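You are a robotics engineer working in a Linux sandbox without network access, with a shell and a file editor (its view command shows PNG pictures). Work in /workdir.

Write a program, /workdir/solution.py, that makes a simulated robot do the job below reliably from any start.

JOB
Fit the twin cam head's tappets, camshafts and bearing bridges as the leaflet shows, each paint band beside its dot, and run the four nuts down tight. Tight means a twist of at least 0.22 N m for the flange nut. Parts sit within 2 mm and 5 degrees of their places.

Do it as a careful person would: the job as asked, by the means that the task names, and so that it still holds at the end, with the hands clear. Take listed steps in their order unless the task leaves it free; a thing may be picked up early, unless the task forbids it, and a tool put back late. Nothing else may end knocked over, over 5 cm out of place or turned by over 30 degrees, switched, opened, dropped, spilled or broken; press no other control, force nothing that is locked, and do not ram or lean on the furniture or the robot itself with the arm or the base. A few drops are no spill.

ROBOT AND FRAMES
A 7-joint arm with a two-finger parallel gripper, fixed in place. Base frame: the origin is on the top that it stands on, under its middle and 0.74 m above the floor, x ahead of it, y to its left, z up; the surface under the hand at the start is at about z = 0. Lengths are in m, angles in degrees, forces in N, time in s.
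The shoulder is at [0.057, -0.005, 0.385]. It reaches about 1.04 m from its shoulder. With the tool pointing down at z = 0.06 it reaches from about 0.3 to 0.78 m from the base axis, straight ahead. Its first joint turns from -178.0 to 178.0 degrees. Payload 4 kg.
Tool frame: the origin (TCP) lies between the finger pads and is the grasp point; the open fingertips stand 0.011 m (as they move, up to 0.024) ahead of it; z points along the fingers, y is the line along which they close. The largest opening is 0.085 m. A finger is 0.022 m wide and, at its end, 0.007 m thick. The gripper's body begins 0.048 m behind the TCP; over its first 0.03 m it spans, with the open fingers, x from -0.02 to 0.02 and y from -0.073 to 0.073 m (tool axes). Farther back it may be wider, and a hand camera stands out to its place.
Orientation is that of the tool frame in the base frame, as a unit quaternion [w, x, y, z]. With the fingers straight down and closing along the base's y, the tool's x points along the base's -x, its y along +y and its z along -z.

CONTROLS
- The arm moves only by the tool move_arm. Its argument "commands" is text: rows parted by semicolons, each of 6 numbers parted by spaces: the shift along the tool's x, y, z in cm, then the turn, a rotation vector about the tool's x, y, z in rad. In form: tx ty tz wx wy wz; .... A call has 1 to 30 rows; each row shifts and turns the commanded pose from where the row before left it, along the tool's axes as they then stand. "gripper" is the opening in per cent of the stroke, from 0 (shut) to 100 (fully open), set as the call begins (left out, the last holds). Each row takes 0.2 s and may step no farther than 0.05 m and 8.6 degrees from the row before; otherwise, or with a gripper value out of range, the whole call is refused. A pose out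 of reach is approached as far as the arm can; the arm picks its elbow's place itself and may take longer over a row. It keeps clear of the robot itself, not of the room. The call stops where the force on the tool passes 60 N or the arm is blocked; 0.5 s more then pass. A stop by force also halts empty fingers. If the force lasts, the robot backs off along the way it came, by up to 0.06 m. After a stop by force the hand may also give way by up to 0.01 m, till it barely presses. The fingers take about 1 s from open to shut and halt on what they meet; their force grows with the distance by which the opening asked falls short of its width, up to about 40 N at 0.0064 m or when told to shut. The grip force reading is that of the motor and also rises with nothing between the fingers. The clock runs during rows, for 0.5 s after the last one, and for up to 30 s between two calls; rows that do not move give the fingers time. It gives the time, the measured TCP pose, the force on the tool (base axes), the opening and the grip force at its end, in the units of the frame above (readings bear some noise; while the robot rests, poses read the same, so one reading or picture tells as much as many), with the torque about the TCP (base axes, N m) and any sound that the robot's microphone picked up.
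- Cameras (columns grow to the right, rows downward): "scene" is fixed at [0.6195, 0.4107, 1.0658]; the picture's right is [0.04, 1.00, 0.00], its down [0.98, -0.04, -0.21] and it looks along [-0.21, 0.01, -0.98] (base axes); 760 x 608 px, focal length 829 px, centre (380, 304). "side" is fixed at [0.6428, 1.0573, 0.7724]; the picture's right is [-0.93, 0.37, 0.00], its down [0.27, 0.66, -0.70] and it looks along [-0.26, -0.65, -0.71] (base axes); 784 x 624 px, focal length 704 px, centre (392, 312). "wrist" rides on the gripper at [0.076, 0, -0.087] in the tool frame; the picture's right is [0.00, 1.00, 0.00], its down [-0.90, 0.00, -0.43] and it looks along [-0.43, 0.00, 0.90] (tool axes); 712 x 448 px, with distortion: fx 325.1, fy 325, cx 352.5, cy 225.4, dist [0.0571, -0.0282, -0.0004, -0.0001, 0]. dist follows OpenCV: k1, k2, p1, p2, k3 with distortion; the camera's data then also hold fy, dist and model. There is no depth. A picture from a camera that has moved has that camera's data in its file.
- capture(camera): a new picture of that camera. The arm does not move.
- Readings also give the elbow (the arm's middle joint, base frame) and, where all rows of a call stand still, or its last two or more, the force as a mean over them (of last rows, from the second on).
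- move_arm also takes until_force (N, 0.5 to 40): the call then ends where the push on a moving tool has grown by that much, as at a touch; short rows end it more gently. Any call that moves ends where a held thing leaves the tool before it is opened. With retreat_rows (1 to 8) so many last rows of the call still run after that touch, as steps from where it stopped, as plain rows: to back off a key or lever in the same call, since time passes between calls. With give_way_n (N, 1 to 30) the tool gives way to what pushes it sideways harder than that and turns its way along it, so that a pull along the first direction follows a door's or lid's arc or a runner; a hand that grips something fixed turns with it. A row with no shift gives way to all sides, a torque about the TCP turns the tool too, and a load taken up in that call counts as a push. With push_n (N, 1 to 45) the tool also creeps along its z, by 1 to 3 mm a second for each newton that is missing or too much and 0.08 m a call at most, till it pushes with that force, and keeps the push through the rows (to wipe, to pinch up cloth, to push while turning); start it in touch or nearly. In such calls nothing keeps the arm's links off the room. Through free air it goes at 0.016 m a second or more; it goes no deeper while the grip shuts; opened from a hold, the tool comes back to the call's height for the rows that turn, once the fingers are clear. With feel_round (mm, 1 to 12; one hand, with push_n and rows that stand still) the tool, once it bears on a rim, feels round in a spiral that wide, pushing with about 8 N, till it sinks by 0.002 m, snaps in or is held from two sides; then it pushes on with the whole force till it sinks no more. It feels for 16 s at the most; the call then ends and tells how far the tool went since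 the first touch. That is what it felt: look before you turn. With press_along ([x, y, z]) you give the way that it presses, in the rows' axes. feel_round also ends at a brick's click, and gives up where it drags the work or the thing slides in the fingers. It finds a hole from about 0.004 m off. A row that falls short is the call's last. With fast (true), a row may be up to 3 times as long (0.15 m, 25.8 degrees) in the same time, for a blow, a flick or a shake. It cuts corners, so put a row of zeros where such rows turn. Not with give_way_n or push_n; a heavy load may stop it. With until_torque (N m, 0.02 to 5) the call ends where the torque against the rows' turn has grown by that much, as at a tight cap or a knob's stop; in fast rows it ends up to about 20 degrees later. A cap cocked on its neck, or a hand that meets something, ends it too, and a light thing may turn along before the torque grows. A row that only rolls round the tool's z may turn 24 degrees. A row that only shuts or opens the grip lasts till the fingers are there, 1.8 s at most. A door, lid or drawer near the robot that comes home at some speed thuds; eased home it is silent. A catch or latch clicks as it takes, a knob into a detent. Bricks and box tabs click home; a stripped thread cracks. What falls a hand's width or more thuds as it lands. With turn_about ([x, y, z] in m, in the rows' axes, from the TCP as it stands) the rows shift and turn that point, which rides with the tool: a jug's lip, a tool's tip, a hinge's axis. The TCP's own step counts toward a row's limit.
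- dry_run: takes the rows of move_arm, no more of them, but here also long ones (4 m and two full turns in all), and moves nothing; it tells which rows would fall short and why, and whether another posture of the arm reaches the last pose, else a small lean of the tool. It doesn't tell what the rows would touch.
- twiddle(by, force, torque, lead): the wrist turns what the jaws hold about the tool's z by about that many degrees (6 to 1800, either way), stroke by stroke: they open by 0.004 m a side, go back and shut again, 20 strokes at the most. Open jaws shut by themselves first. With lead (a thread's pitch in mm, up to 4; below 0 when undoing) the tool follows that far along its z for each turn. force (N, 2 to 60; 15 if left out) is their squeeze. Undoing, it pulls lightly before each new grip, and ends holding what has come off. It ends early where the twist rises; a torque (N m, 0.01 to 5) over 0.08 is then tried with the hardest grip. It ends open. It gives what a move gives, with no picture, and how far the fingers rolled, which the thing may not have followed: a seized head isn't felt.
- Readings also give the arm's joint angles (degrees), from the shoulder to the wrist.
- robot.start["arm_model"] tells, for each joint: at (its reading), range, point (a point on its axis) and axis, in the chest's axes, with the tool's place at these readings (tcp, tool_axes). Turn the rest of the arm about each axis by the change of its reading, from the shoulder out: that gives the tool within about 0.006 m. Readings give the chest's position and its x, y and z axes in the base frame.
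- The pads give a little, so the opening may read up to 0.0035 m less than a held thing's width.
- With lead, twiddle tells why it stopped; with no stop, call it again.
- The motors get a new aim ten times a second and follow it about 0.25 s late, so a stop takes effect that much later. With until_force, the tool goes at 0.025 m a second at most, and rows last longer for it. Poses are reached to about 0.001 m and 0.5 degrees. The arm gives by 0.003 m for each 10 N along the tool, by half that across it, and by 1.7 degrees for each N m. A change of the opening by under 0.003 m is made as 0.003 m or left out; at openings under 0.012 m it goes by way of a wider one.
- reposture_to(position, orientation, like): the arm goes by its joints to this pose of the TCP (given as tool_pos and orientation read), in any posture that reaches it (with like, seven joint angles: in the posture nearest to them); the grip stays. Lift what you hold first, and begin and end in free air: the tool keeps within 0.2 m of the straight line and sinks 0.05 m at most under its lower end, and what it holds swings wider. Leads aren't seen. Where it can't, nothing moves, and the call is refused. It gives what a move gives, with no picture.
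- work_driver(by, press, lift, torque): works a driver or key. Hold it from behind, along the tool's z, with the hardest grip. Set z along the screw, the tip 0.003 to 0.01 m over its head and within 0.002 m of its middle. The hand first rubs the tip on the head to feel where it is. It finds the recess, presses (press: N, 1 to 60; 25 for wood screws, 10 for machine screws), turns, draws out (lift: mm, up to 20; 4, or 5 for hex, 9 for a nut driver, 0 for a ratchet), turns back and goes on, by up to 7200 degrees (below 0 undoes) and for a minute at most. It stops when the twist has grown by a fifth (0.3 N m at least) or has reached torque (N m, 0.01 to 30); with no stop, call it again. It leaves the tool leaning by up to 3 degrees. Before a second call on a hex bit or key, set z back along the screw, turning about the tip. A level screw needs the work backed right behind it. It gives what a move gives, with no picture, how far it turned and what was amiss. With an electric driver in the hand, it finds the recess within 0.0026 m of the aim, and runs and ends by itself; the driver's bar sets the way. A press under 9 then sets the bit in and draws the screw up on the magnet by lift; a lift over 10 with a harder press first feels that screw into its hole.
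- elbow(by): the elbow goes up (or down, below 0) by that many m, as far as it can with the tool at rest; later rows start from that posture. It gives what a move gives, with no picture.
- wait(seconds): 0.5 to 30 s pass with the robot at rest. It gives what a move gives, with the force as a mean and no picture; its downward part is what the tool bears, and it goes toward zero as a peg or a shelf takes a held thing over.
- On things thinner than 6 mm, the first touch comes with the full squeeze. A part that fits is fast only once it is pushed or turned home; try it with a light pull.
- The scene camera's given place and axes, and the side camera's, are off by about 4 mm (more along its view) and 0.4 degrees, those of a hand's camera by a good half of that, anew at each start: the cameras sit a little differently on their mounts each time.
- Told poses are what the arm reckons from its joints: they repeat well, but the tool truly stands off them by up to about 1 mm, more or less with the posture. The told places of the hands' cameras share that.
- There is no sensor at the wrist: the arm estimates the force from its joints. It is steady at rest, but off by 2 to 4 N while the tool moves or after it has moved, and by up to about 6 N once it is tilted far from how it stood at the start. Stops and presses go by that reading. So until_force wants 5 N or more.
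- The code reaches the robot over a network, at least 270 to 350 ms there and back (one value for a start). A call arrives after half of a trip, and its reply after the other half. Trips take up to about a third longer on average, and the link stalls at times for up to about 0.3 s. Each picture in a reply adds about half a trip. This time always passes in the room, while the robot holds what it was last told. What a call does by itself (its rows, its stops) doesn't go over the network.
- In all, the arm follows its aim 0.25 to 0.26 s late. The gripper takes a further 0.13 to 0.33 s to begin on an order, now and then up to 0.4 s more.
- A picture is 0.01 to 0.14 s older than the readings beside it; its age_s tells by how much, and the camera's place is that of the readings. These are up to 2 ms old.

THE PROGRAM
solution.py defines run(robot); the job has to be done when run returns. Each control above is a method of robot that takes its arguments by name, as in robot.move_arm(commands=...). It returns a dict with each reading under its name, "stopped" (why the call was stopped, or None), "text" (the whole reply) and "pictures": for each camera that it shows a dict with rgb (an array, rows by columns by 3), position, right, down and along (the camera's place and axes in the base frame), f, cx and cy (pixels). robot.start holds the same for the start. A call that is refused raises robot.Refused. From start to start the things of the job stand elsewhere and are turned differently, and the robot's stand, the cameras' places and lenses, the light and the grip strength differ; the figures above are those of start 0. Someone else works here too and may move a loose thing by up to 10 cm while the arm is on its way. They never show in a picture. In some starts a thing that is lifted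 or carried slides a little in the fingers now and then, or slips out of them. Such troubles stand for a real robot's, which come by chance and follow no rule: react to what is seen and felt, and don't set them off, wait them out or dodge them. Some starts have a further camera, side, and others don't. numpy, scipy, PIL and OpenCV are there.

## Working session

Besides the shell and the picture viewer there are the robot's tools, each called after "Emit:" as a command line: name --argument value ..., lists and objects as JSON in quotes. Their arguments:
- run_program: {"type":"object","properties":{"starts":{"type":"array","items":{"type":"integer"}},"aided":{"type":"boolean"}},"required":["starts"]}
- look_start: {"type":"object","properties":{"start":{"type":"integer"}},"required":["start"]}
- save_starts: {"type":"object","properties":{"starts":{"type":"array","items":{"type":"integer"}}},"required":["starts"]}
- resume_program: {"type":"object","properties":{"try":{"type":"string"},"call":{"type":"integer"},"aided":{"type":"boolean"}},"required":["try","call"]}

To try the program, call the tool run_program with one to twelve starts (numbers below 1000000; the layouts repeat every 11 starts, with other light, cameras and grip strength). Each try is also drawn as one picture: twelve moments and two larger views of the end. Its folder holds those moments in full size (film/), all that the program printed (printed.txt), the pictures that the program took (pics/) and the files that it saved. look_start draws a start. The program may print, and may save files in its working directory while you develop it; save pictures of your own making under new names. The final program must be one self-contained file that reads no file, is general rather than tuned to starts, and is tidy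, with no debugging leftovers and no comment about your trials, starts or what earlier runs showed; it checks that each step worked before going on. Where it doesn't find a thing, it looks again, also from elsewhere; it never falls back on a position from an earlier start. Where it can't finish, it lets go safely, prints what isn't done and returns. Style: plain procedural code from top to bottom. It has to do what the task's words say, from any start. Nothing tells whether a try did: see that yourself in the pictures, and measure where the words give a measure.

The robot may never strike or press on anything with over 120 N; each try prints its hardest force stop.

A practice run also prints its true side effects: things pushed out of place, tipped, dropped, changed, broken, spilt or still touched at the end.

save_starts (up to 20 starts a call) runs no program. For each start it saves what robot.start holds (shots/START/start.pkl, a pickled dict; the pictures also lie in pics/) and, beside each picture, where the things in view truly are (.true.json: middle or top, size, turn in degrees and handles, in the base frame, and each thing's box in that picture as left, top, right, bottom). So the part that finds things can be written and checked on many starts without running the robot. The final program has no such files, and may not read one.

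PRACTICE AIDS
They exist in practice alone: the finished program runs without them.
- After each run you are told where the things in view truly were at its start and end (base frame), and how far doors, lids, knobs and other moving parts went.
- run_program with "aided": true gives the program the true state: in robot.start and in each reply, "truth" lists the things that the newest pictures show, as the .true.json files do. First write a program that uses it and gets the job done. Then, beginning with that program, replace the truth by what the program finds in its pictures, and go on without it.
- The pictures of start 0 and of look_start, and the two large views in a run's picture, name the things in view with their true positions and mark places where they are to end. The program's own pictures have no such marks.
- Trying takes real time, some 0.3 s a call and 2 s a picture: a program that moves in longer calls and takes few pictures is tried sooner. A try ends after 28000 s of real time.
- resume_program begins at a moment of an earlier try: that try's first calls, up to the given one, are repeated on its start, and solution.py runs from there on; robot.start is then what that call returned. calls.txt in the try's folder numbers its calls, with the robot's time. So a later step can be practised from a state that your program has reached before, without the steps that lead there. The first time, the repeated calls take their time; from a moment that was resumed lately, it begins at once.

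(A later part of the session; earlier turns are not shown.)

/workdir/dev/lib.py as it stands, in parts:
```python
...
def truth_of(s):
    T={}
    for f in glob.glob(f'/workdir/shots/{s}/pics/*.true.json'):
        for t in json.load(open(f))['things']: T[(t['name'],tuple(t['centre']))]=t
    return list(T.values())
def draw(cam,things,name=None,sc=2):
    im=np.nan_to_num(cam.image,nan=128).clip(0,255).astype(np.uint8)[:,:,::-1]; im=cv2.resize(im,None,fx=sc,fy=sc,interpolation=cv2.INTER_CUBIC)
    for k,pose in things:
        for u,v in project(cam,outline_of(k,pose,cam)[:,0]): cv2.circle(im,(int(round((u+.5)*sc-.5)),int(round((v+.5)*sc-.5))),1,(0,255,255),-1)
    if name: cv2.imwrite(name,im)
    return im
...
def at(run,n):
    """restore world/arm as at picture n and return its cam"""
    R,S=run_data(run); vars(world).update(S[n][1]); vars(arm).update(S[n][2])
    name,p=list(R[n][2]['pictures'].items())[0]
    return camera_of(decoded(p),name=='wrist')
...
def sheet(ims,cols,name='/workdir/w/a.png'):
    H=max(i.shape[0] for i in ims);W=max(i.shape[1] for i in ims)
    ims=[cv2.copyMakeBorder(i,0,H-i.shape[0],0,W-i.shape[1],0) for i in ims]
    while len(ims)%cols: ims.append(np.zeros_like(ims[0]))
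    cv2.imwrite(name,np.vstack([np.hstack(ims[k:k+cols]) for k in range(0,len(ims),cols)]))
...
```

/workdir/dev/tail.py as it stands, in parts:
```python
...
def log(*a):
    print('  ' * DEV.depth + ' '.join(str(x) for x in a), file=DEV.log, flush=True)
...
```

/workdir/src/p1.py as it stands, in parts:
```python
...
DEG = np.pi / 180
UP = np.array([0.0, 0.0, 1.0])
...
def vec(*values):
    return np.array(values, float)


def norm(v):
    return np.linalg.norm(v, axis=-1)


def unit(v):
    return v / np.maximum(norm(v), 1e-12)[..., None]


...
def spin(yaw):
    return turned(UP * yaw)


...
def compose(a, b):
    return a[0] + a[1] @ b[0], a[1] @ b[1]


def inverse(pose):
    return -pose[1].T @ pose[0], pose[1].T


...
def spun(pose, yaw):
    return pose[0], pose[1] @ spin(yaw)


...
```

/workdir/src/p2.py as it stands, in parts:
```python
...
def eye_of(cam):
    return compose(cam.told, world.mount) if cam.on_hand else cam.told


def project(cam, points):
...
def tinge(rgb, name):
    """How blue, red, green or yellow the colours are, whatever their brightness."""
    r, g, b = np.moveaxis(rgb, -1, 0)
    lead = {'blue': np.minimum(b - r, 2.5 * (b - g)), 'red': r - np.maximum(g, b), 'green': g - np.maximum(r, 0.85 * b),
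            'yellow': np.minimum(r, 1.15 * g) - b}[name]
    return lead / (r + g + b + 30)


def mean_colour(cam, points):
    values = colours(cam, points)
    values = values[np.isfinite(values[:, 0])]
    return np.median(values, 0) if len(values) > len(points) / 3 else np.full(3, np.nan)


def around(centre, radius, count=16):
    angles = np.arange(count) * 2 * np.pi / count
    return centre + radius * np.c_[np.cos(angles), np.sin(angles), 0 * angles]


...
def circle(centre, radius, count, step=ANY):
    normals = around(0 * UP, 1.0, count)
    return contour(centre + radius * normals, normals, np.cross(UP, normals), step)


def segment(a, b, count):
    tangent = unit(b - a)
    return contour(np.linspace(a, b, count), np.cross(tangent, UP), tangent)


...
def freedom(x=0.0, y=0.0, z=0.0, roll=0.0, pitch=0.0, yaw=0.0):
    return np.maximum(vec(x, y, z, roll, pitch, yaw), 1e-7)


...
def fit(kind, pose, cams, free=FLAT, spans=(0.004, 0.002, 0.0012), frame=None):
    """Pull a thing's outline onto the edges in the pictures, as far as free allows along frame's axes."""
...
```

View /workdir/w/a.png

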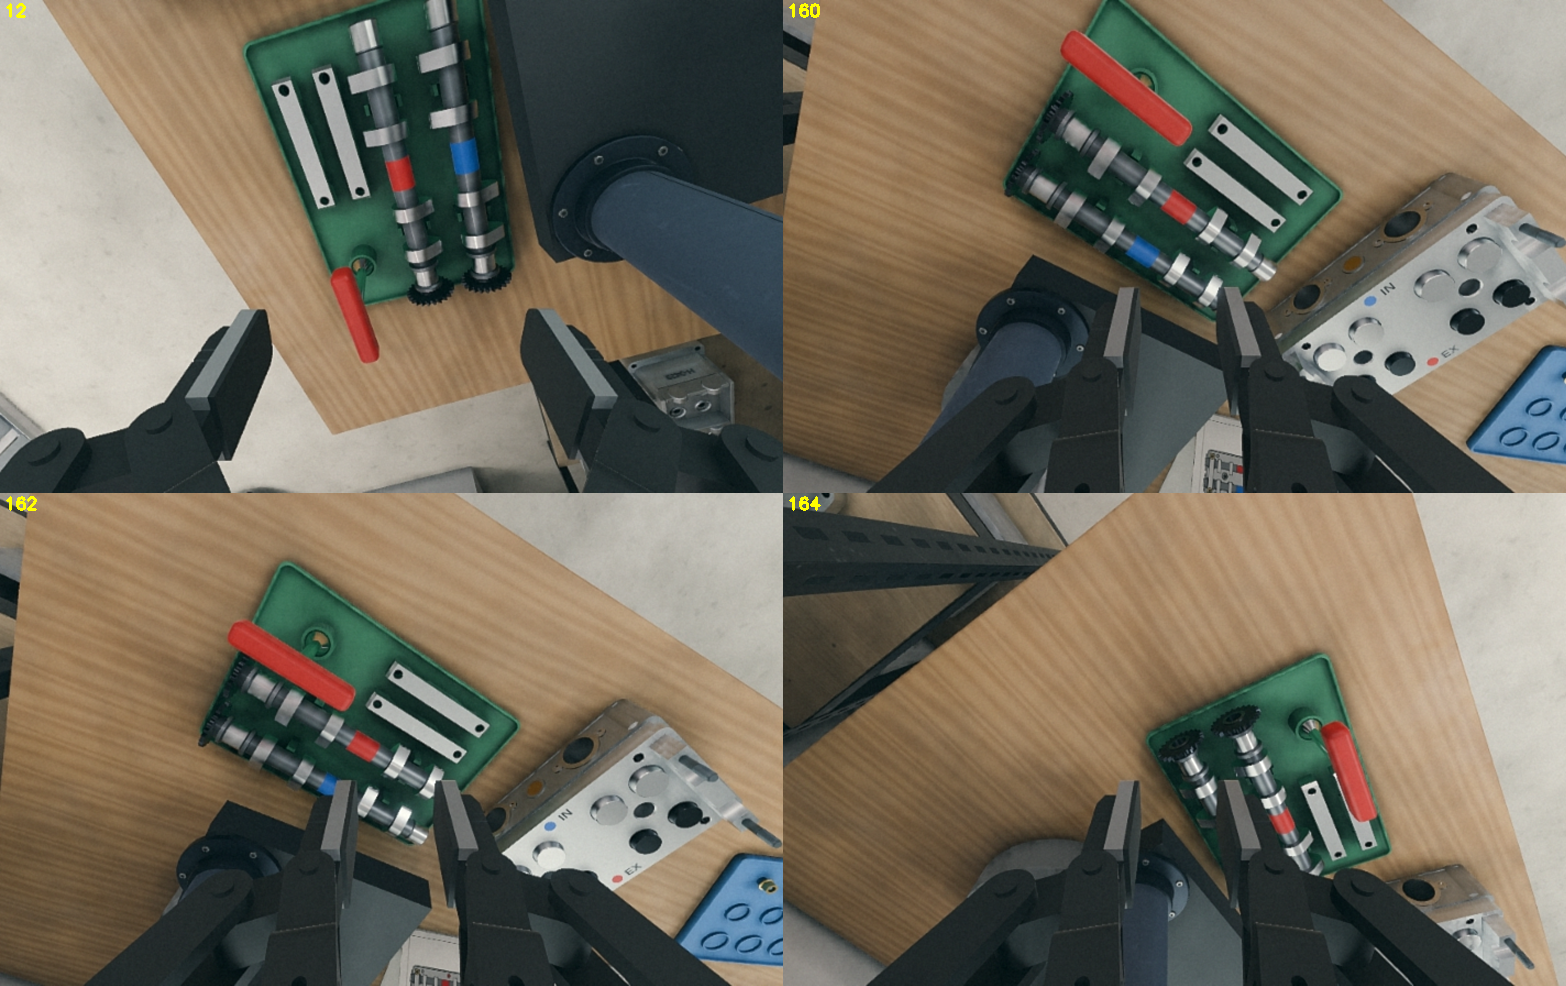

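```bash
cd /workdir && cat > w/t24.py <<'E'
import re,sys,glob
import numpy as np
for f in sorted(glob.glob('/workdir/runs/%s*/log.txt'%sys.argv[1])):
    last=''
    print(f)
    for l in open(f):
        m=re.search(r'#(\d+) ',l)
        if m: last=m.group(1)
        m=re.search(r'< fit (\w+) \{(.*?) <.*? n(\d+) s([\d.]+) m([\d.]+) d\[(.*?)\] \[(.*?)\]',l)
        if m:
            d=np.array(m.group(6).split(),float); r=np.array(m.group(7).split(),float)
            who=m.group(1); n=int(m.group(3)); s=float(m.group(4))
            lim={'measure_held':1.6,'track_head':1.5,'pick':2.5,'height_over':2,'find_nut':1.5}.get(who,99)
            if np.linalg.norm(d)>lim or (who=='measure_held' and (s<.7 or n<15 or abs(r[1])>1)): print('   #'+last,who,m.group(2),'n',n,'s',s,'m',m.group(5),d,r)
        if 'heard' in l or 'left the tool' in l: print('   ',l.strip()[:60],'...',l.strip()[-130:])
E
python3 w/t24.py 016 | cut -c1-200 | grep -v "height_over nut" | head -90
```

```text
/workdir/runs/016_start1/log.txt
   #45 measure_held inlet tappet n 17 s 0.65 m 0.48 [ 0.1 -0.1  0. ] [-0.  0. -0.]
   #116 measure_held exhaust tappet n 17 s 0.65 m 0.44 [-0.8  0.1 -0.2] [ 0.  -0.1  0. ]
   #134 measure_held exhaust tappet n 13 s 0.52 m 0.50 [-1.1 -0.1  0.1] [-0.  0.  0.]
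   #155 measure_held exhaust tappet n 15 s 0.6 m 0.37 [0.1 0.  0. ] [0. 0. 0.]
/workdir/runs/016_start10/log.txt
    #78 t121.5 26r <[499.1 348.9 169.1] y78.4 l[-5.9 -0.2]> e[25 ... .9] T0.01 g0.0/32 j7 59  heard: thud ; stopped in row 15: the held thing left the tool; the commanded pose is now the measured one
   #93 pick inlet tappet n 44 s 0.92 m 0.56 [4.  0.7 0.2] [-0.  0.  0.]
   #95 pick inlet tappet n 82 s 0.85 m 0.75 [5.  0.  0.2] [-0.  0. -0.]
   #108 pick inlet tappet n 81 s 0.84 m 0.75 [ 4.8 -0.7  0.1] [0. 0. 0.]
/workdir/runs/016_start13/log.txt
   #117 measure_held exhaust tappet n 11 s 0.42 m 0.35 [-0.6  0.2 -0. ] [-0. -0. -0.]
    #220 t281.1 14r <[ 34.9 268.3 165.4] y-7.9 l[-0.1 -8.7]> e[- ... -1.4  0.1 -0.4] T-0.21 g0.0/26 j7 -107  stopped in row 5: the held thing left the tool; the commanded pose is now the measured one
   #555 track_head head n 97 s 0.84 m 0.76 [-1.9 -2.   0. ] [-0.   0.   0.7]
   #650 track_head head n 75 s 0.74 m 0.51 [-2.5 -3.3  0. ] [-0. -0. -1.]
   #665 pick nut n 51 s 0.94 m 0.43 [ 1.8 -2.3  0. ] [ 0.   0.  -0.3]
/workdir/runs/016_start18/log.txt
   #25 measure_held inlet tappet n 18 s 0.67 m 0.50 [-0.3  0.1  0.2] [ 0.   0.1 -0. ]
   #90 pick exhaust tappet n 48 s 1.0 m 0.73 [-2.  -2.3 -0. ] [-0. -0.  0.]
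   #98 measure_held exhaust tappet n 16 s 0.64 m 0.39 [-0.2 -0.1  0. ] [-0. -0. -0.]
   #114 measure_held exhaust tappet n 17 s 0.68 m 0.47 [-0.3  0.2  0.1] [0. 0. 0.]
   #116 measure_held exhaust tappet n 15 s 0.6 m 0.48 [-0.6 -0.  -0.1] [ 0. -0.  0.]
   #132 measure_held exhaust tappet n 13 s 0.54 m 0.44 [-1.   0.3 -0.1] [ 0.  -0.1  0. ]
   #134 measure_held exhaust tappet n 16 s 0.64 m 0.57 [-0.1 -0.1 -0. ] [-0. -0. -0.]
   #233 height_over bridge n 78 s 0.83 m 0.65 [ 0.4 -0.1  2.1] [ 0.  0. -0.]
   #393 pick nut n 50 s 0.93 m 0.40 [ 1.1 -2.4  0. ] [ 0.   0.  -0.4]
   #414 track_head head n 48 s 0.64 m 0.46 [-0.2 -1.5 -0. ] [ 0.   0.  -0.1]
   #416 find_nut nut n 53 s 0.98 m 0.76 [-0.4 -2.  -0. ] [0.  0.  3.4]
/workdir/runs/016_start3/log.txt
   #81 measure_held inlet tappet n 17 s 0.65 m 0.40 [0.1 0.1 0.1] [ 0.   0.1 -0. ]
   #116 measure_held exhaust tappet n 15 s 0.58 m 0.33 [0.1 0.  0.1] [ 0.  0. -0.]
   #384 track_head head n 97 s 0.79 m 0.68 [-2.6 -3.4  0. ] [0. 0. 1.]
   #447 find_nut nut n 41 s 0.76 m 0.49 [ 0.8 -1.6  0. ] [ -0.   -0.  -10.9]
   #488 track_head head n 107 s 0.58 m 0.43 [-0.7 -1.8  0. ] [ 0. -0. -0.]
   #488 track_head head n 143 s 0.8 m 0.67 [-1.9 -3.2 -0. ] [-0.  -0.  -1.3]
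   #540 find_nut nut n 52 s 0.96 m 0.72 [-1.9 -0.6  0. ] [-0.   0.  22.2]
   #552 find_nut nut n 48 s 0.89 m 0.69 [ 1.7 -0.3  0. ] [ 0. -0. 12.]
/workdir/runs/016_start4/log.txt
   #117 measure_held exhaust tappet n 10 s 0.42 m 0.27 [-1.3  0.  -0. ] [ 0. -0.  0.]
   #244 pick nut n 91 s 0.84 m 0.52 [ 2.6 -0.3  0.1] [-0. -0. -1.]
   #248 measure_held nut n 16 s 0.62 m 0.32 [-0.3  0.1  0. ] [-0.  0. -0.]
   #250 measure_held nut n 16 s 0.62 m 0.33 [-0.3  0.1  0. ] [ 0.  0. -0.]
   #405 pick nut n 81 s 0.75 m 0.36 [ 2.6 -0.1 -0. ] [ 0.  -0.  -0.1]
   #411 pick nut n 47 s 0.87 m 0.38 [ 3.1 -1.1 -0. ] [ 0.  -0.  -0.3]
/workdir/runs/016_start5/log.txt
   #45 measure_held inlet tappet n 16 s 0.64 m 0.35 [-1.1 -0.  -0.1] [ 0.  -0.1  0. ]
   #134 measure_held exhaust tappet n 10 s 0.4 m 0.43 [-1.2  0.1  0. ] [ 0. -0.  0.]
   #370 track_head head n 83 s 0.77 m 0.70 [-1.4 -1.3 -0. ] [ 0.  -0.   0.2]
   #419 find_nut nut n 50 s 0.93 m 0.68 [-1.5  0.5  0. ] [0. 0. 1.]
   #431 find_nut nut n 49 s 0.91 m 0.66 [1.5 0.1 0. ] [-0.  -0.  22.7]
   #439 track_head head n 28 s 0.62 m 0.31 [-3.  -2.1 -0. ] [-0.  -0.   0.4]
   #449 track_head head n 85 s 0.53 m 0.35 [-2.5 -2.7  0. ] [-0.   0.   0.2]
   #511 track_head head n 92 s 0.78 m 0.48 [-0.4 -1.9  0. ] [ 0. -0. -0.]
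/workdir/runs/016_start8/log.txt
   #45 measure_held inlet tappet n 15 s 0.56 m 0.30 [ 0.1 -0.   0.1] [-0.   0.1  0. ]
   #81 measure_held inlet tappet n 17 s 0.65 m 0.28 [ 0.1 -0.   0.2] [-0.   0.1  0. ]
   #116 measure_held exhaust tappet n 15 s 0.6 m 0.22 [-0.8 -0.2 -0. ] [ 0. -0.  0.]
   #152 measure_held exhaust tappet n 13 s 0.52 m 0.15 [-0.9 -0.1  0. ] [ 0. -0.  0.]
```

```bash
cd /workdir && sed -n '154,260p' runs/016_start10/log.txt | grep -v "pic wrist\|dry " | cut -c1-200 | head -70
```

```text
    #78 t121.5 26r <[499.1 348.9 169.1] y78.4 l[-5.9 -0.2]> e[253.  -34.6  -0.9] F[-1.5 -1.3 -2.9] T0.01 g0.0/32 j7 59  heard: thud ; stopped in row 15: the held thing left the tool; the commanded pos
    #79 t124.8 12r <[246.  384.5 170.8] y-4.9 l[-5.7 -0.4]> e[-0.1  1.   0.8] F[ 0.5  1.1 -0.1] T0.15 g0.0/32 j7 -19  
  < insert  False
  > survey [719. 319.  29.] ..
    #80 t128.2 13r <[712.  305.  251.8] y-39.3 l[1.7 3.4]> e[-0.2 -0.4 -0.8] F[-2.2  0.  -1. ] T-0.04 g0.0/31 j7 -53  
    < parts_in  [{exhaust tappet <[666.6 370.3  29. ] y-0.0> n45 s1.00 m0.68 d[-0.6 -0.1  0. ] [ 0.  0. -0.]} {exhaust tappet <[716.3 372.9  29. ] y0.0> n48 s1.00 m0.68 d[-0.2  0.2  0. ] [0. 0. 0.]}]
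    < parts_in  [{nut <[713.1 428.6  19. ] y35.1> n54 s1.00 m0.77 d[-0.2  0.2  0. ] [ 0.  -0.  -0.9]} {nut <[663.2 425.9  19. ] y35.6> n49 s0.96 m0.72 d[-0.4 -0.   0. ] [ 0.   0.  -0.4]}]
  < survey  None
  > find_part inlet tappet [719. 319.  29.]
    > survey [719. 319.  29.] ..
      #82 t130.6 1r <[712.3 305.8 253.3] y-38.8 l[1.8 3.5]> e[0.  0.3 0.7] F[-2.4 -0.5 -1.3] T0.02 g0.0/32 j7 -53  
      < parts_in  [{exhaust tappet <[716.1 373.   29. ] y0.0> n48 s1.00 m0.68 d[ 0.2 -0.2  0. ] [0. 0. 0.]} {exhaust tappet <[666.4 370.2  29. ] y-0.0> n48 s1.00 m0.66 d[-1.1  0.2  0. ] [ 0.  0. -0.]}
      < parts_in  [{nut <[712.9 428.6  19. ] y34.9> n54 s1.00 m0.76 d[-0.3 -0.4  0. ] [ 0.  -0.  -1.1]}]
    < survey  None
    #84 pic scene settle[0. 0. 0.] e[-0.1 -0.1  0.1]
    < tray_in  [646.9 377.9   6. ]
    < tray_in  [ 45.  397.9   6. ]
    > survey [646.9 377.9   6. ] [inlet tappet exhaust tappet nut]
      #85 t134.0 4r <[641.7 364.6 253.3] y-31.2 l[1.7 4.1]> e[-0.2  0.7  0.6] F[ 0.4  0.7 -0.4] T0.07 g0.0/32 j7 -43  
      < parts_in  [{exhaust tappet <[715.6 373.2  29. ] y-0.0> n48 s1.00 m0.67 d[ 0.  -0.3  0. ] [ 0. -0. -0.]} {exhaust tappet <[665.8 370.5  29. ] y-0.0> n48 s1.00 m0.65 d[0.3 0.2 0. ] [ 0.  0. -0.]
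      < parts_in  [{nut <[712.8 428.3  19. ] y35.9> n54 s1.00 m0.78 d[-0.3 -0.1  0. ] [ 0.  -0.  -0.1]} {nut <[662.8 425.6  19. ] y35.9> n54 s1.00 m0.72 d[0.  0.4 0. ] [ 0.  -0.  -0.1]} {nut <[612.9 4
    < survey  None
    > survey [596.9 310.    0. ] ..
      #87 t136.5 3r <[604.9 304.7 252.7] y-33.2 l[-0.1  0.2]> e[-0.5  0.2 -0.2] F[-1.1 -0.4 -1.1] T0.02 g0.0/32 j7 -36  
      < parts_in  [{inlet tappet <[716.7 315.8  29. ] y-0.0> n42 s0.88 m0.55 d[ 2.6 -1.2  0. ] [ 0. -0. -0.]}]
      < parts_in  [{exhaust tappet <[716.1 373.2  29. ] y0.0> n48 s1.00 m0.68 d[-0.3 -0.   0. ] [ 0. -0.  0.]} {exhaust tappet <[666.4 370.5  29. ] y-0.0> n47 s0.98 m0.67 d[-0.1 -0.3  0. ] [ 0. -0. -0
      < parts_in  [{nut <[713.4 428.6  19. ] y31.1> n54 s1.00 m0.83 d[-0.2  0.3  0. ] [ 0.  -0.   1.1]} {nut <[663.3 425.8  19. ] y29.7> n53 s0.98 m0.75 d[ 0.1 -0.3  0. ] [ 0.  -0.  -0.3]} {nut <[613.
    < survey  None
  < find_part  True
  #89 t139.6 1r <[605.5 304.7 252.7] y-33.2 l[-0.1  0.1]> e[-0.1  0.1 -0.1] F[-1.1 -0.6 -0.9] T0.03 g36.7/0 j7 -36 gap=0.0370 
  < plan_for  {grip=<[ 1.2  0.  16.9] y0.0 l[-3.  0.]> take=<[716.7 315.8  29. ] y-120.0> put=<[75. 28. 70.] y180.0>}
  > pick {inlet tappet <[716.7 315.8  29. ] y-0.0> n42 s0.88 m0.55 d[ 2.6 -1.2  0. ] [ 0. -0. -0.]} {grip=<[ 1.2  0.  16.9] y0.0 l[-3.  0.]> take=<[716.7 315.8  29. ] y-120.0> put=<[75. 28. 70.] y180.
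    #92 t143.8 12r <[716.6 314.6 169.5] y-120.3 l[-2.9  0.1]> e[ 0.5 -0.1 -0.5] F[-1.3 -1.3 -0.8] T0.03 g36.7/0 j7 -133  
    < fit pick {inlet tappet <[715.2 311.9  29.2] y-120.0> n44 s0.92 m0.56 d[4.  0.7 0.2] [-0.  0.  0.]}
    #94 t146.7 4r <[715.4 311.8  82.9] y-120.1 l[-2.9  0.2]> e[0.7 0.9 1. ] F[ 0.5  0.2 -2.2] T0.04 g36.7/0 j7 -129  
    < fit pick {inlet tappet <[712.8 307.6  29.2] y-120.0> n82 s0.85 m0.75 d[5.  0.  0.2] [-0.  0. -0.]}
    #96 t150.1 10r <[712.8 307.   46.3] y-120.1 l[-2.9  0.1]> e[0.6 0.4 0.4] F[-1.   0.7 -0.4] T-0.05 g36.7/0 j7 -128 until_force=7 
    < lower_to  0.0004
    #97 t151.9 1r <[712.7 307.2  46.2] y-120.1 l[-2.9  0.1]> e[0.5 0.6 0.3] F[-1.1  0.8 -0.4] T-0.05 g0.0/35 j7 -128 gap=0 
    #98 t153.7 1r <[712.7 307.2  46.2] y-120.1 l[-2.9  0.1]> e[0.5 0.6 0.3] F[-1.   0.8 -0.4] T-0.04 g36.7/0 j7 -128 gap=0.0370 
  < pick  False
  > survey [716.7 315.8  29. ] ..
    #99 t156.4 9r <[697.4 299.6 252.2] y-114.7 l[-3.4  2.4]> e[-0.5  0.2  0.5] F[ 0.4  1.1 -1.3] T-0.03 g36.7/0 j7 -122  
    < parts_in  [{exhaust tappet <[665.7 370.   29. ] y0.0> n48 s1.00 m0.69 d[ 0.2 -0.5  0. ] [0. 0. 0.]} {exhaust tappet <[566.  364.2  29. ] y0.0> n48 s1.00 m0.69 d[0.  0.2 0. ] [0. 0. 0.]} {exhaust
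    < parts_in  [{nut <[662.5 425.8  19. ] y35.7> n54 s1.00 m0.77 d[-0.3 -0.4  0. ] [ 0.  -0.  -0.3]} {nut <[612.5 422.8  19. ] y35.0> n54 s1.00 m0.77 d[-0.1 -0.1  0. ] [ 0. -0. -1.]} {nut <[562.3 420
  < survey  None
  > find_part inlet tappet [716.7 315.8  29. ]
    > survey [716.7 315.8  29. ] ..
      #101 t158.9 1r <[698.2 299.3 251.5] y-113.7 l[-3.1  2.8]> e[ 0.2 -0.1 -0.3] F[0.1 0.7 0.2] T0.04 g36.7/0 j7 -121  
      < parts_in  [{inlet tappet <[668.9 310.7  29. ] y-0.0> n42 s0.88 m0.56 d[3.1 1.4 0. ] [-0.  0. -0.]}]
      < parts_in  [{exhaust tappet <[665.8 370.   29. ] y0.0> n48 s1.00 m0.70 d[-0.  -0.3  0. ] [0. 0. 0.]} {exhaust tappet <[566.2 364.6  29. ] y-0.0> n48 s1.00 m0.70 d[-0.5 -0.1  0. ] [ 0.  0. -0.]}
      < parts_in  [{nut <[662.8 425.7  19. ] y35.8> n54 s1.00 m0.77 d[-0.2 -0.2  0. ] [ 0.  -0.  -0.2]}]
    < survey  None
  < find_part  True
  < plan_for  {grip=<[ 0.   0.  16.8] y0.0 l[0. 0.]> take=<[668.9 310.7  29. ] y-105.0> put=<[75. 28. 70.] y180.0>}
  > pick {inlet tappet <[668.9 310.7  29. ] y-0.0> n42 s0.88 m0.56 d[3.1 1.4 0. ] [-0.  0. -0.]} {grip=<[ 0.   0.  16.8] y0.0 l[0. 0.]> take=<[668.9 310.7  29. ] y-105.0> put=<[75. 28. 70.] y180.0>}
    #105 t162.5 4r <[668.8 310.5 170.3] y-105.0 l[-0.3 -0. ]> e[-0.1 -0.2  0.3] F[-0.9 -0.2 -0.3] T-0.03 g36.7/0 j7 -110  
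    < fit pick {inlet tappet <[668.1 309.   29.1] y-105.0> n41 s0.85 m0.56 d[ 1.8 -0.3  0.1] [-0.  0. -0.]}
    #107 t164.7 4r <[668.1 309.2  81.8] y-105.0 l[-0.3 -0. ]> e[-0.1  0.1  0. ] F[-0.7 -1.4  0.8] T-0.06 g36.7/0 j7 -108  
    < fit pick {inlet tappet <[666.3 304.6  29.1] y-105.0> n81 s0.84 m0.75 d[ 4.8 -0.7  0.1] [0. 0. 0.]}
    #109 t168.1 10r <[666.2 304.4  45.5] y-105.0 l[-0.3 -0. ]> e[-0.1 -0.1 -0.2] F[ 1.  -0.1 -1. ] T0.09 g36.7/0 j7 -107 until_force=7 
    < lower_to  -0.0002
    #110 t169.9 1r <[666.2 304.4  45.6] y-105.0 l[-0.3 -0. ]> e[-0.1 -0.1 -0.1] F[ 1.   0.  -0.8] T0.09 g0.0/35 j7 -107 gap=0 
    #111 t171.6 1r <[666.2 304.5  45.7] y-105.0 l[-0.3 -0. ]> e[-0.1 -0.  -0. ] F[ 1.1 -0.2 -0.8] T0.07 g36.7/0 j7 -107 gap=0.0370 
  < pick  False
  > survey [668.9 310.7  29. ] ..
    #112 t174.9 9r <[666.2 300.7 252. ] y-104.6 l[-0.1  0.1]> e[-0.2 -0.1 -0.8] F[-1.   1.2 -1.4] T-0.11 g36.7/0 j7 -112  
    < parts_in  [{inlet tappet <[712.9 311.5  29. ] y-0.0> n41 s0.85 m0.55 d[ 0.7 -0.7  0. ] [ 0. -0. -0.]}]
    < parts_in  [{exhaust tappet <[566.6 364.6  29. ] y0.0> n48 s1.00 m0.71 d[-0.3  0.3  0. ] [0. 0. 0.]} {exhaust tappet <[666.1 370.2  29. ] y0.0> n48 s1.00 m0.69 d[-0.3 -0.4  0. ] [0. 0. 0.]} {exha
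    < parts_in  [{nut <[663.2 425.7  19. ] y36.3> n54 s1.00 m0.80 d[-0.1  0.2  0. ] [ 0.  -0.   0.3]} {nut <[563.1 420.3  19. ] y35.3> n53 s0.98 m0.75 d[-0.4 -0.2  0. ] [ 0.  -0.  -0.7]}]
```

View /workdir/runs/016_start10/film.png

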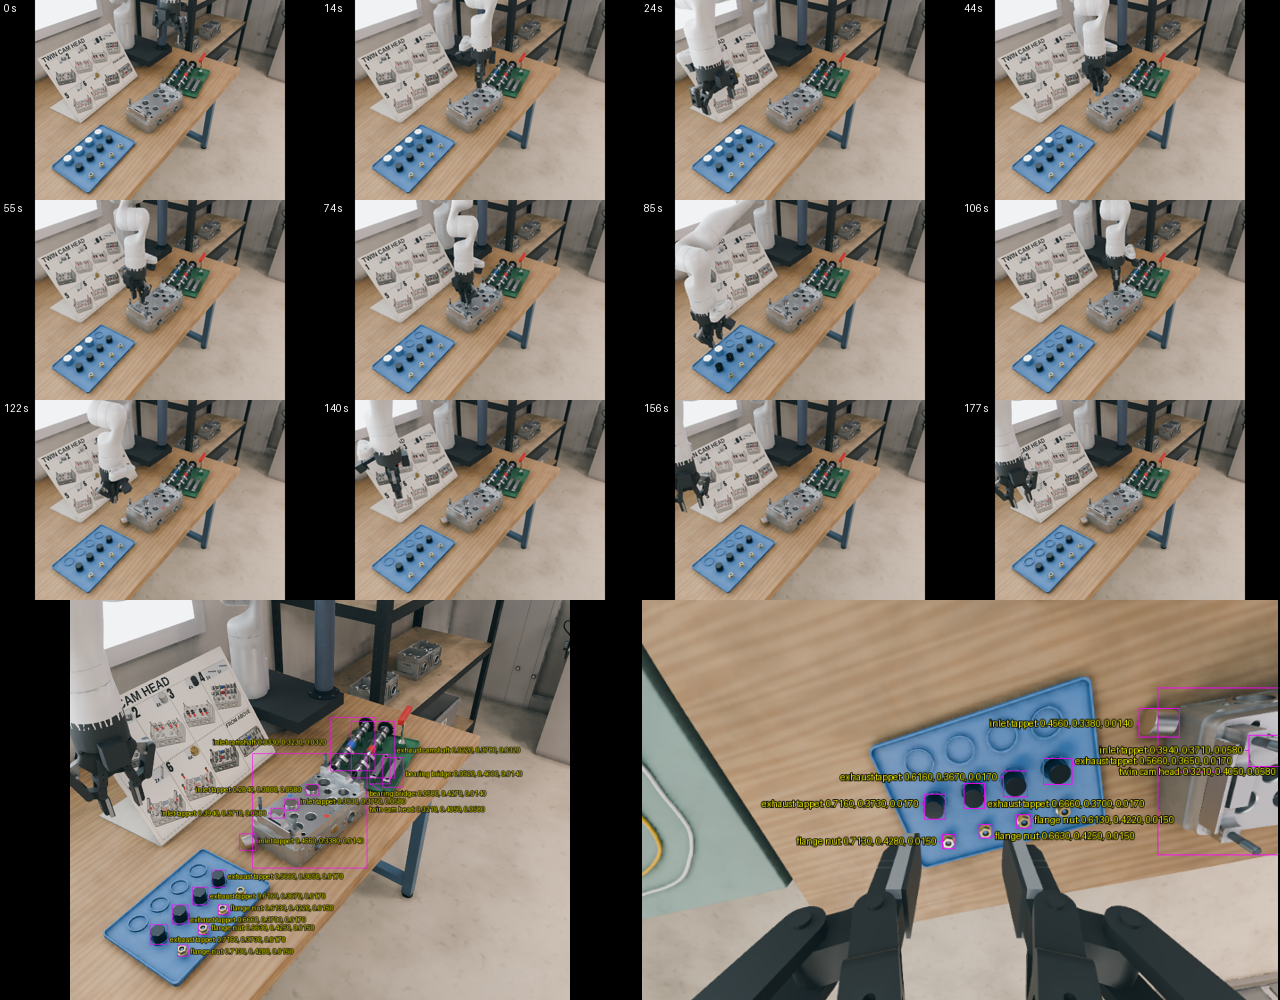

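```bash
cd /workdir && cat > w/t25.py <<'E'
exec(open('/workdir/dev/lib.py').read())
import re
for run in sorted(x.split('/')[-1] for x in glob.glob('/workdir/runs/016*')):
    s=int(run.split('start')[1]); T=truth_of(s)
    L=open(f'/workdir/runs/{run}/log.txt').read().split('\n')
    ns=[int(re.search(r'#(\d+)',L[i+2]).group(1)) for i,l in enumerate(L) if '> survey' in l and 'pic wrist' in L[i+2]]
    tin,fal,ends=[],[],[]
    for n in ns[:14]:
        cam=at(run,n)
        for t in T:
            if t['name']=='inlet tappet':
                for z,out in ((.029,tin),(.009,fal)):
                    p=vec(*t['centre'][:2],z); there=n<20
                    if there==(z>.02) and (n<20 or n>90):
                        c=mean_colour(cam,around(p,.008))
                        if np.isfinite(c[0]): out.append((round(float(tinge(c,'blue')),2),int(c.mean())))
            if 'camshaft' in t['name'] and n<170:
                A=spin(t['yaw']*DEG); pose=(vec(*t['centre'][:2],.032)-.008*A[:,0],A)
                disc = vec(0.124, 0, 0) + around(0 * UP, 0.018, 24)[:, [2, 0, 1]]
                r=[]
                for p,axes in (pose,spun(pose,np.pi)):
                    c=mean_colour(cam,p+disc[disc[:,2]>0]@axes.T); r.append(c.max().round())
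                band=mean_colour(cam,pose[0]+.009*UP+np.outer(np.linspace(-.01,.01,9),A[:,0])).max()
                if np.isfinite(band): ends.append((r[0],r[1],band.round()))
    print(run,'tappet',sorted(tin)[-2:],'ring',sorted(fal)[:3]); print('   ends',[tuple(np.nan_to_num(e).astype(int).tolist()) for e in ends])
E
python3 w/t25.py
```

```text
016_start1 tappet [(-0.0, 148), (0.0, 155)] ring [(0.17, 157), (0.18, 157), (0.2, 147)]
   ends [(29, 131, 207), (30, 129, 220)]
016_start10 tappet [(0.01, 132), (0.01, 146)] ring [(0.15, 136), (0.15, 141), (0.15, 148)]
   ends [(19, 102, 169), (19, 108, 185)]
016_start13 tappet [(-0.0, 155), (0.01, 109)] ring [(0.19, 130), (0.19, 133), (0.19, 135)]
   ends [(22, 0, 168), (24, 0, 190), (26, 147, 179), (25, 138, 194)]
016_start18 tappet [(-0.01, 213), (-0.01, 221)] ring [(0.15, 160), (0.16, 159), (0.17, 151)]
   ends [(32, 162, 181), (34, 174, 196)]
016_start3 tappet [(0.0, 165), (-0.0, 174)] ring [(0.18, 139), (0.19, 136), (0.2, 131)]
   ends [(26, 107, 203), (26, 106, 216)]
016_start4 tappet [(0.01, 148), (0.01, 159)] ring [(0.17, 157), (0.19, 144), (0.2, 130)]
   ends [(22, 0, 169), (22, 153, 182), (37, 197, 204), (38, 200, 225)]
016_start5 tappet [(0.01, 154), (0.02, 139)] ring []
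   ends [(28, 118, 206), (29, 122, 222)]
016_start8 tappet [(-0.0, 154), (-0.0, 158)] ring [(0.16, 143), (0.17, 139), (0.17, 144)]
   ends [(22, 0, 162), (24, 100, 186), (33, 0, 160), (29, 106, 185), (34, 0, 190), (22, 0, 160), (27, 68, 184)]
```

```bash
cd /workdir && cat > w/t26.py <<'E'
exec(open('/workdir/dev/lib.py').read())
import re
BRASS=vec(.85,.2,-.5)
_old=outline_of
MODE=0
def outline_of(kind,pose,cam):
    if kind!='nut' or MODE==0: return _old(kind,pose,cam)
    eye = compose(inverse(pose), eye_of(cam))[0]
    corners = around(0 * UP, 0.0075, 6)
    hexa=np.vstack([segment(0.8 * a + 0.2 * b, 0.2 * a + 0.8 * b, 5) for a, b in zip(corners, np.roll(corners, -1, 0))])
    if MODE>=2: hexa[:,3]=-BRASS
    rows=[circle(0 * UP, 0.0042, 24,BRASS),hexa]
    if MODE>=3:
        rim=circle(vec(0,0,RZ),RR,36,-BRASS); rows.append(rim[rim[:,1]@unit(eye)>-0.1])
    rows=np.vstack(rows)
    rows[:, :3] = rows[:, :3] @ pose[1].T
    rows[:, 0] += pose[0]
    return rows
cases=[]
for run in sorted(x.split('/')[-1] for x in glob.glob('/workdir/runs/016*')):
    L=open(f'/workdir/runs/{run}/log.txt').read().split('\n')
    for i,l in enumerate(L):
        if '> pick {nut' in l:
            m=re.search(r'take=<\[(.*?)\] y(.*?)>',l); pose=(np.array(m.group(1).split(),float)/1000,spin(float(m.group(2))*DEG))
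            ns=[int(re.search(r'#(\d+)',x).group(1)) for x in L[i:i+7] if 'pic wrist' in x and x.startswith('    #')][:2]
            if '< pick' in L[i+4]: ns=ns[:1]
            cases.append((run,ns,pose))
def test():
    out=[]
    for run,ns,pose in cases:
        res=[]
        for n in ns:
            cam=at(run,n)
            for off in ((0,0),(2.5,0),(-2.5,0),(0,2.5),(0,-2.5)):
                p=(pose[0]+vec(*off,0)/1000,pose[1])
                t=fit('nut',p,[cam],freedom(x=.005,y=.005,yaw=.05),(0.006,0.003,0.002,0.0012)); res.append(np.r_[t.pose[0][:2]*1000,t.share,t.match])
        res=np.array(res); out.append([np.abs(res[:,:2]-np.median(res[:,:2],0)).max(),res[:,2].min(),res[:,3].min()])
    out=np.array(out); print(MODE,'spread',np.sort(out[:,0])[[len(out)//2,-4,-3,-2,-1]],'share',np.sort(out[:,1])[:3],'match',np.sort(out[:,2])[[0,1,2,len(out)//2]])
for MODE in (0,1,2): test()
MODE=3
for RR,RZ in ((.0085,-.008),(.0085,-.007),(.009,-.008),(.009,-.007)): print(RR,RZ); test()
RR,RZ=.0085,-.0075
ims=[]
for run,ns,pose in cases[::3][:12]:
    cam=at(run,ns[-1]); t=fit('nut',pose,[cam],freedom(x=.005,y=.005,yaw=.05),(0.006,0.003,0.002,0.0012))
    u,v=project(cam,t.pose[0]).astype(int); im=draw(cam,[('nut',t.pose)],sc=5); ims.append(im[(v-30)*5:(v+20)*5,(u-25)*5:(u+25)*5])
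sheet(ims,6)
E
python3 w/t26.py
```

```text
0 spread [3.1791 4.2424 4.3662 4.534  4.5489] share [0.4259 0.537  0.5556] match [0.2949 0.3052 0.3116 0.3741]
1 spread [2.7573 4.2612 4.5483 4.5853 4.6041] share [0.3704 0.3889 0.4074] match [0.301  0.3117 0.3516 0.4037]
2 spread [0.1974 0.3284 0.3381 0.387  4.0881] share [0.3333 0.7963 0.8148] match [0.3409 0.5523 0.5823 0.6904]
0.0085 -0.008
3 spread [0.2194 0.3671 0.3692 0.4019 4.352 ] share [0.2667 0.8533 0.8667] match [0.3308 0.604  0.6201 0.6983]
0.0085 -0.007
3 spread [0.1971 0.3251 0.3537 0.387  4.0028] share [0.2933 0.84   0.8533] match [0.3636 0.5992 0.608  0.6923]
0.009 -0.008
3 spread [0.2147 0.3514 0.3658 0.3717 4.3817] share [0.28   0.8133 0.8267] match [0.3348 0.6154 0.6355 0.7175]
0.009 -0.007
3 spread [0.21   0.3412 0.3526 0.3814 4.4283] share [0.2667 0.8533 0.8667] match [0.3355 0.615  0.6331 0.7148]
```

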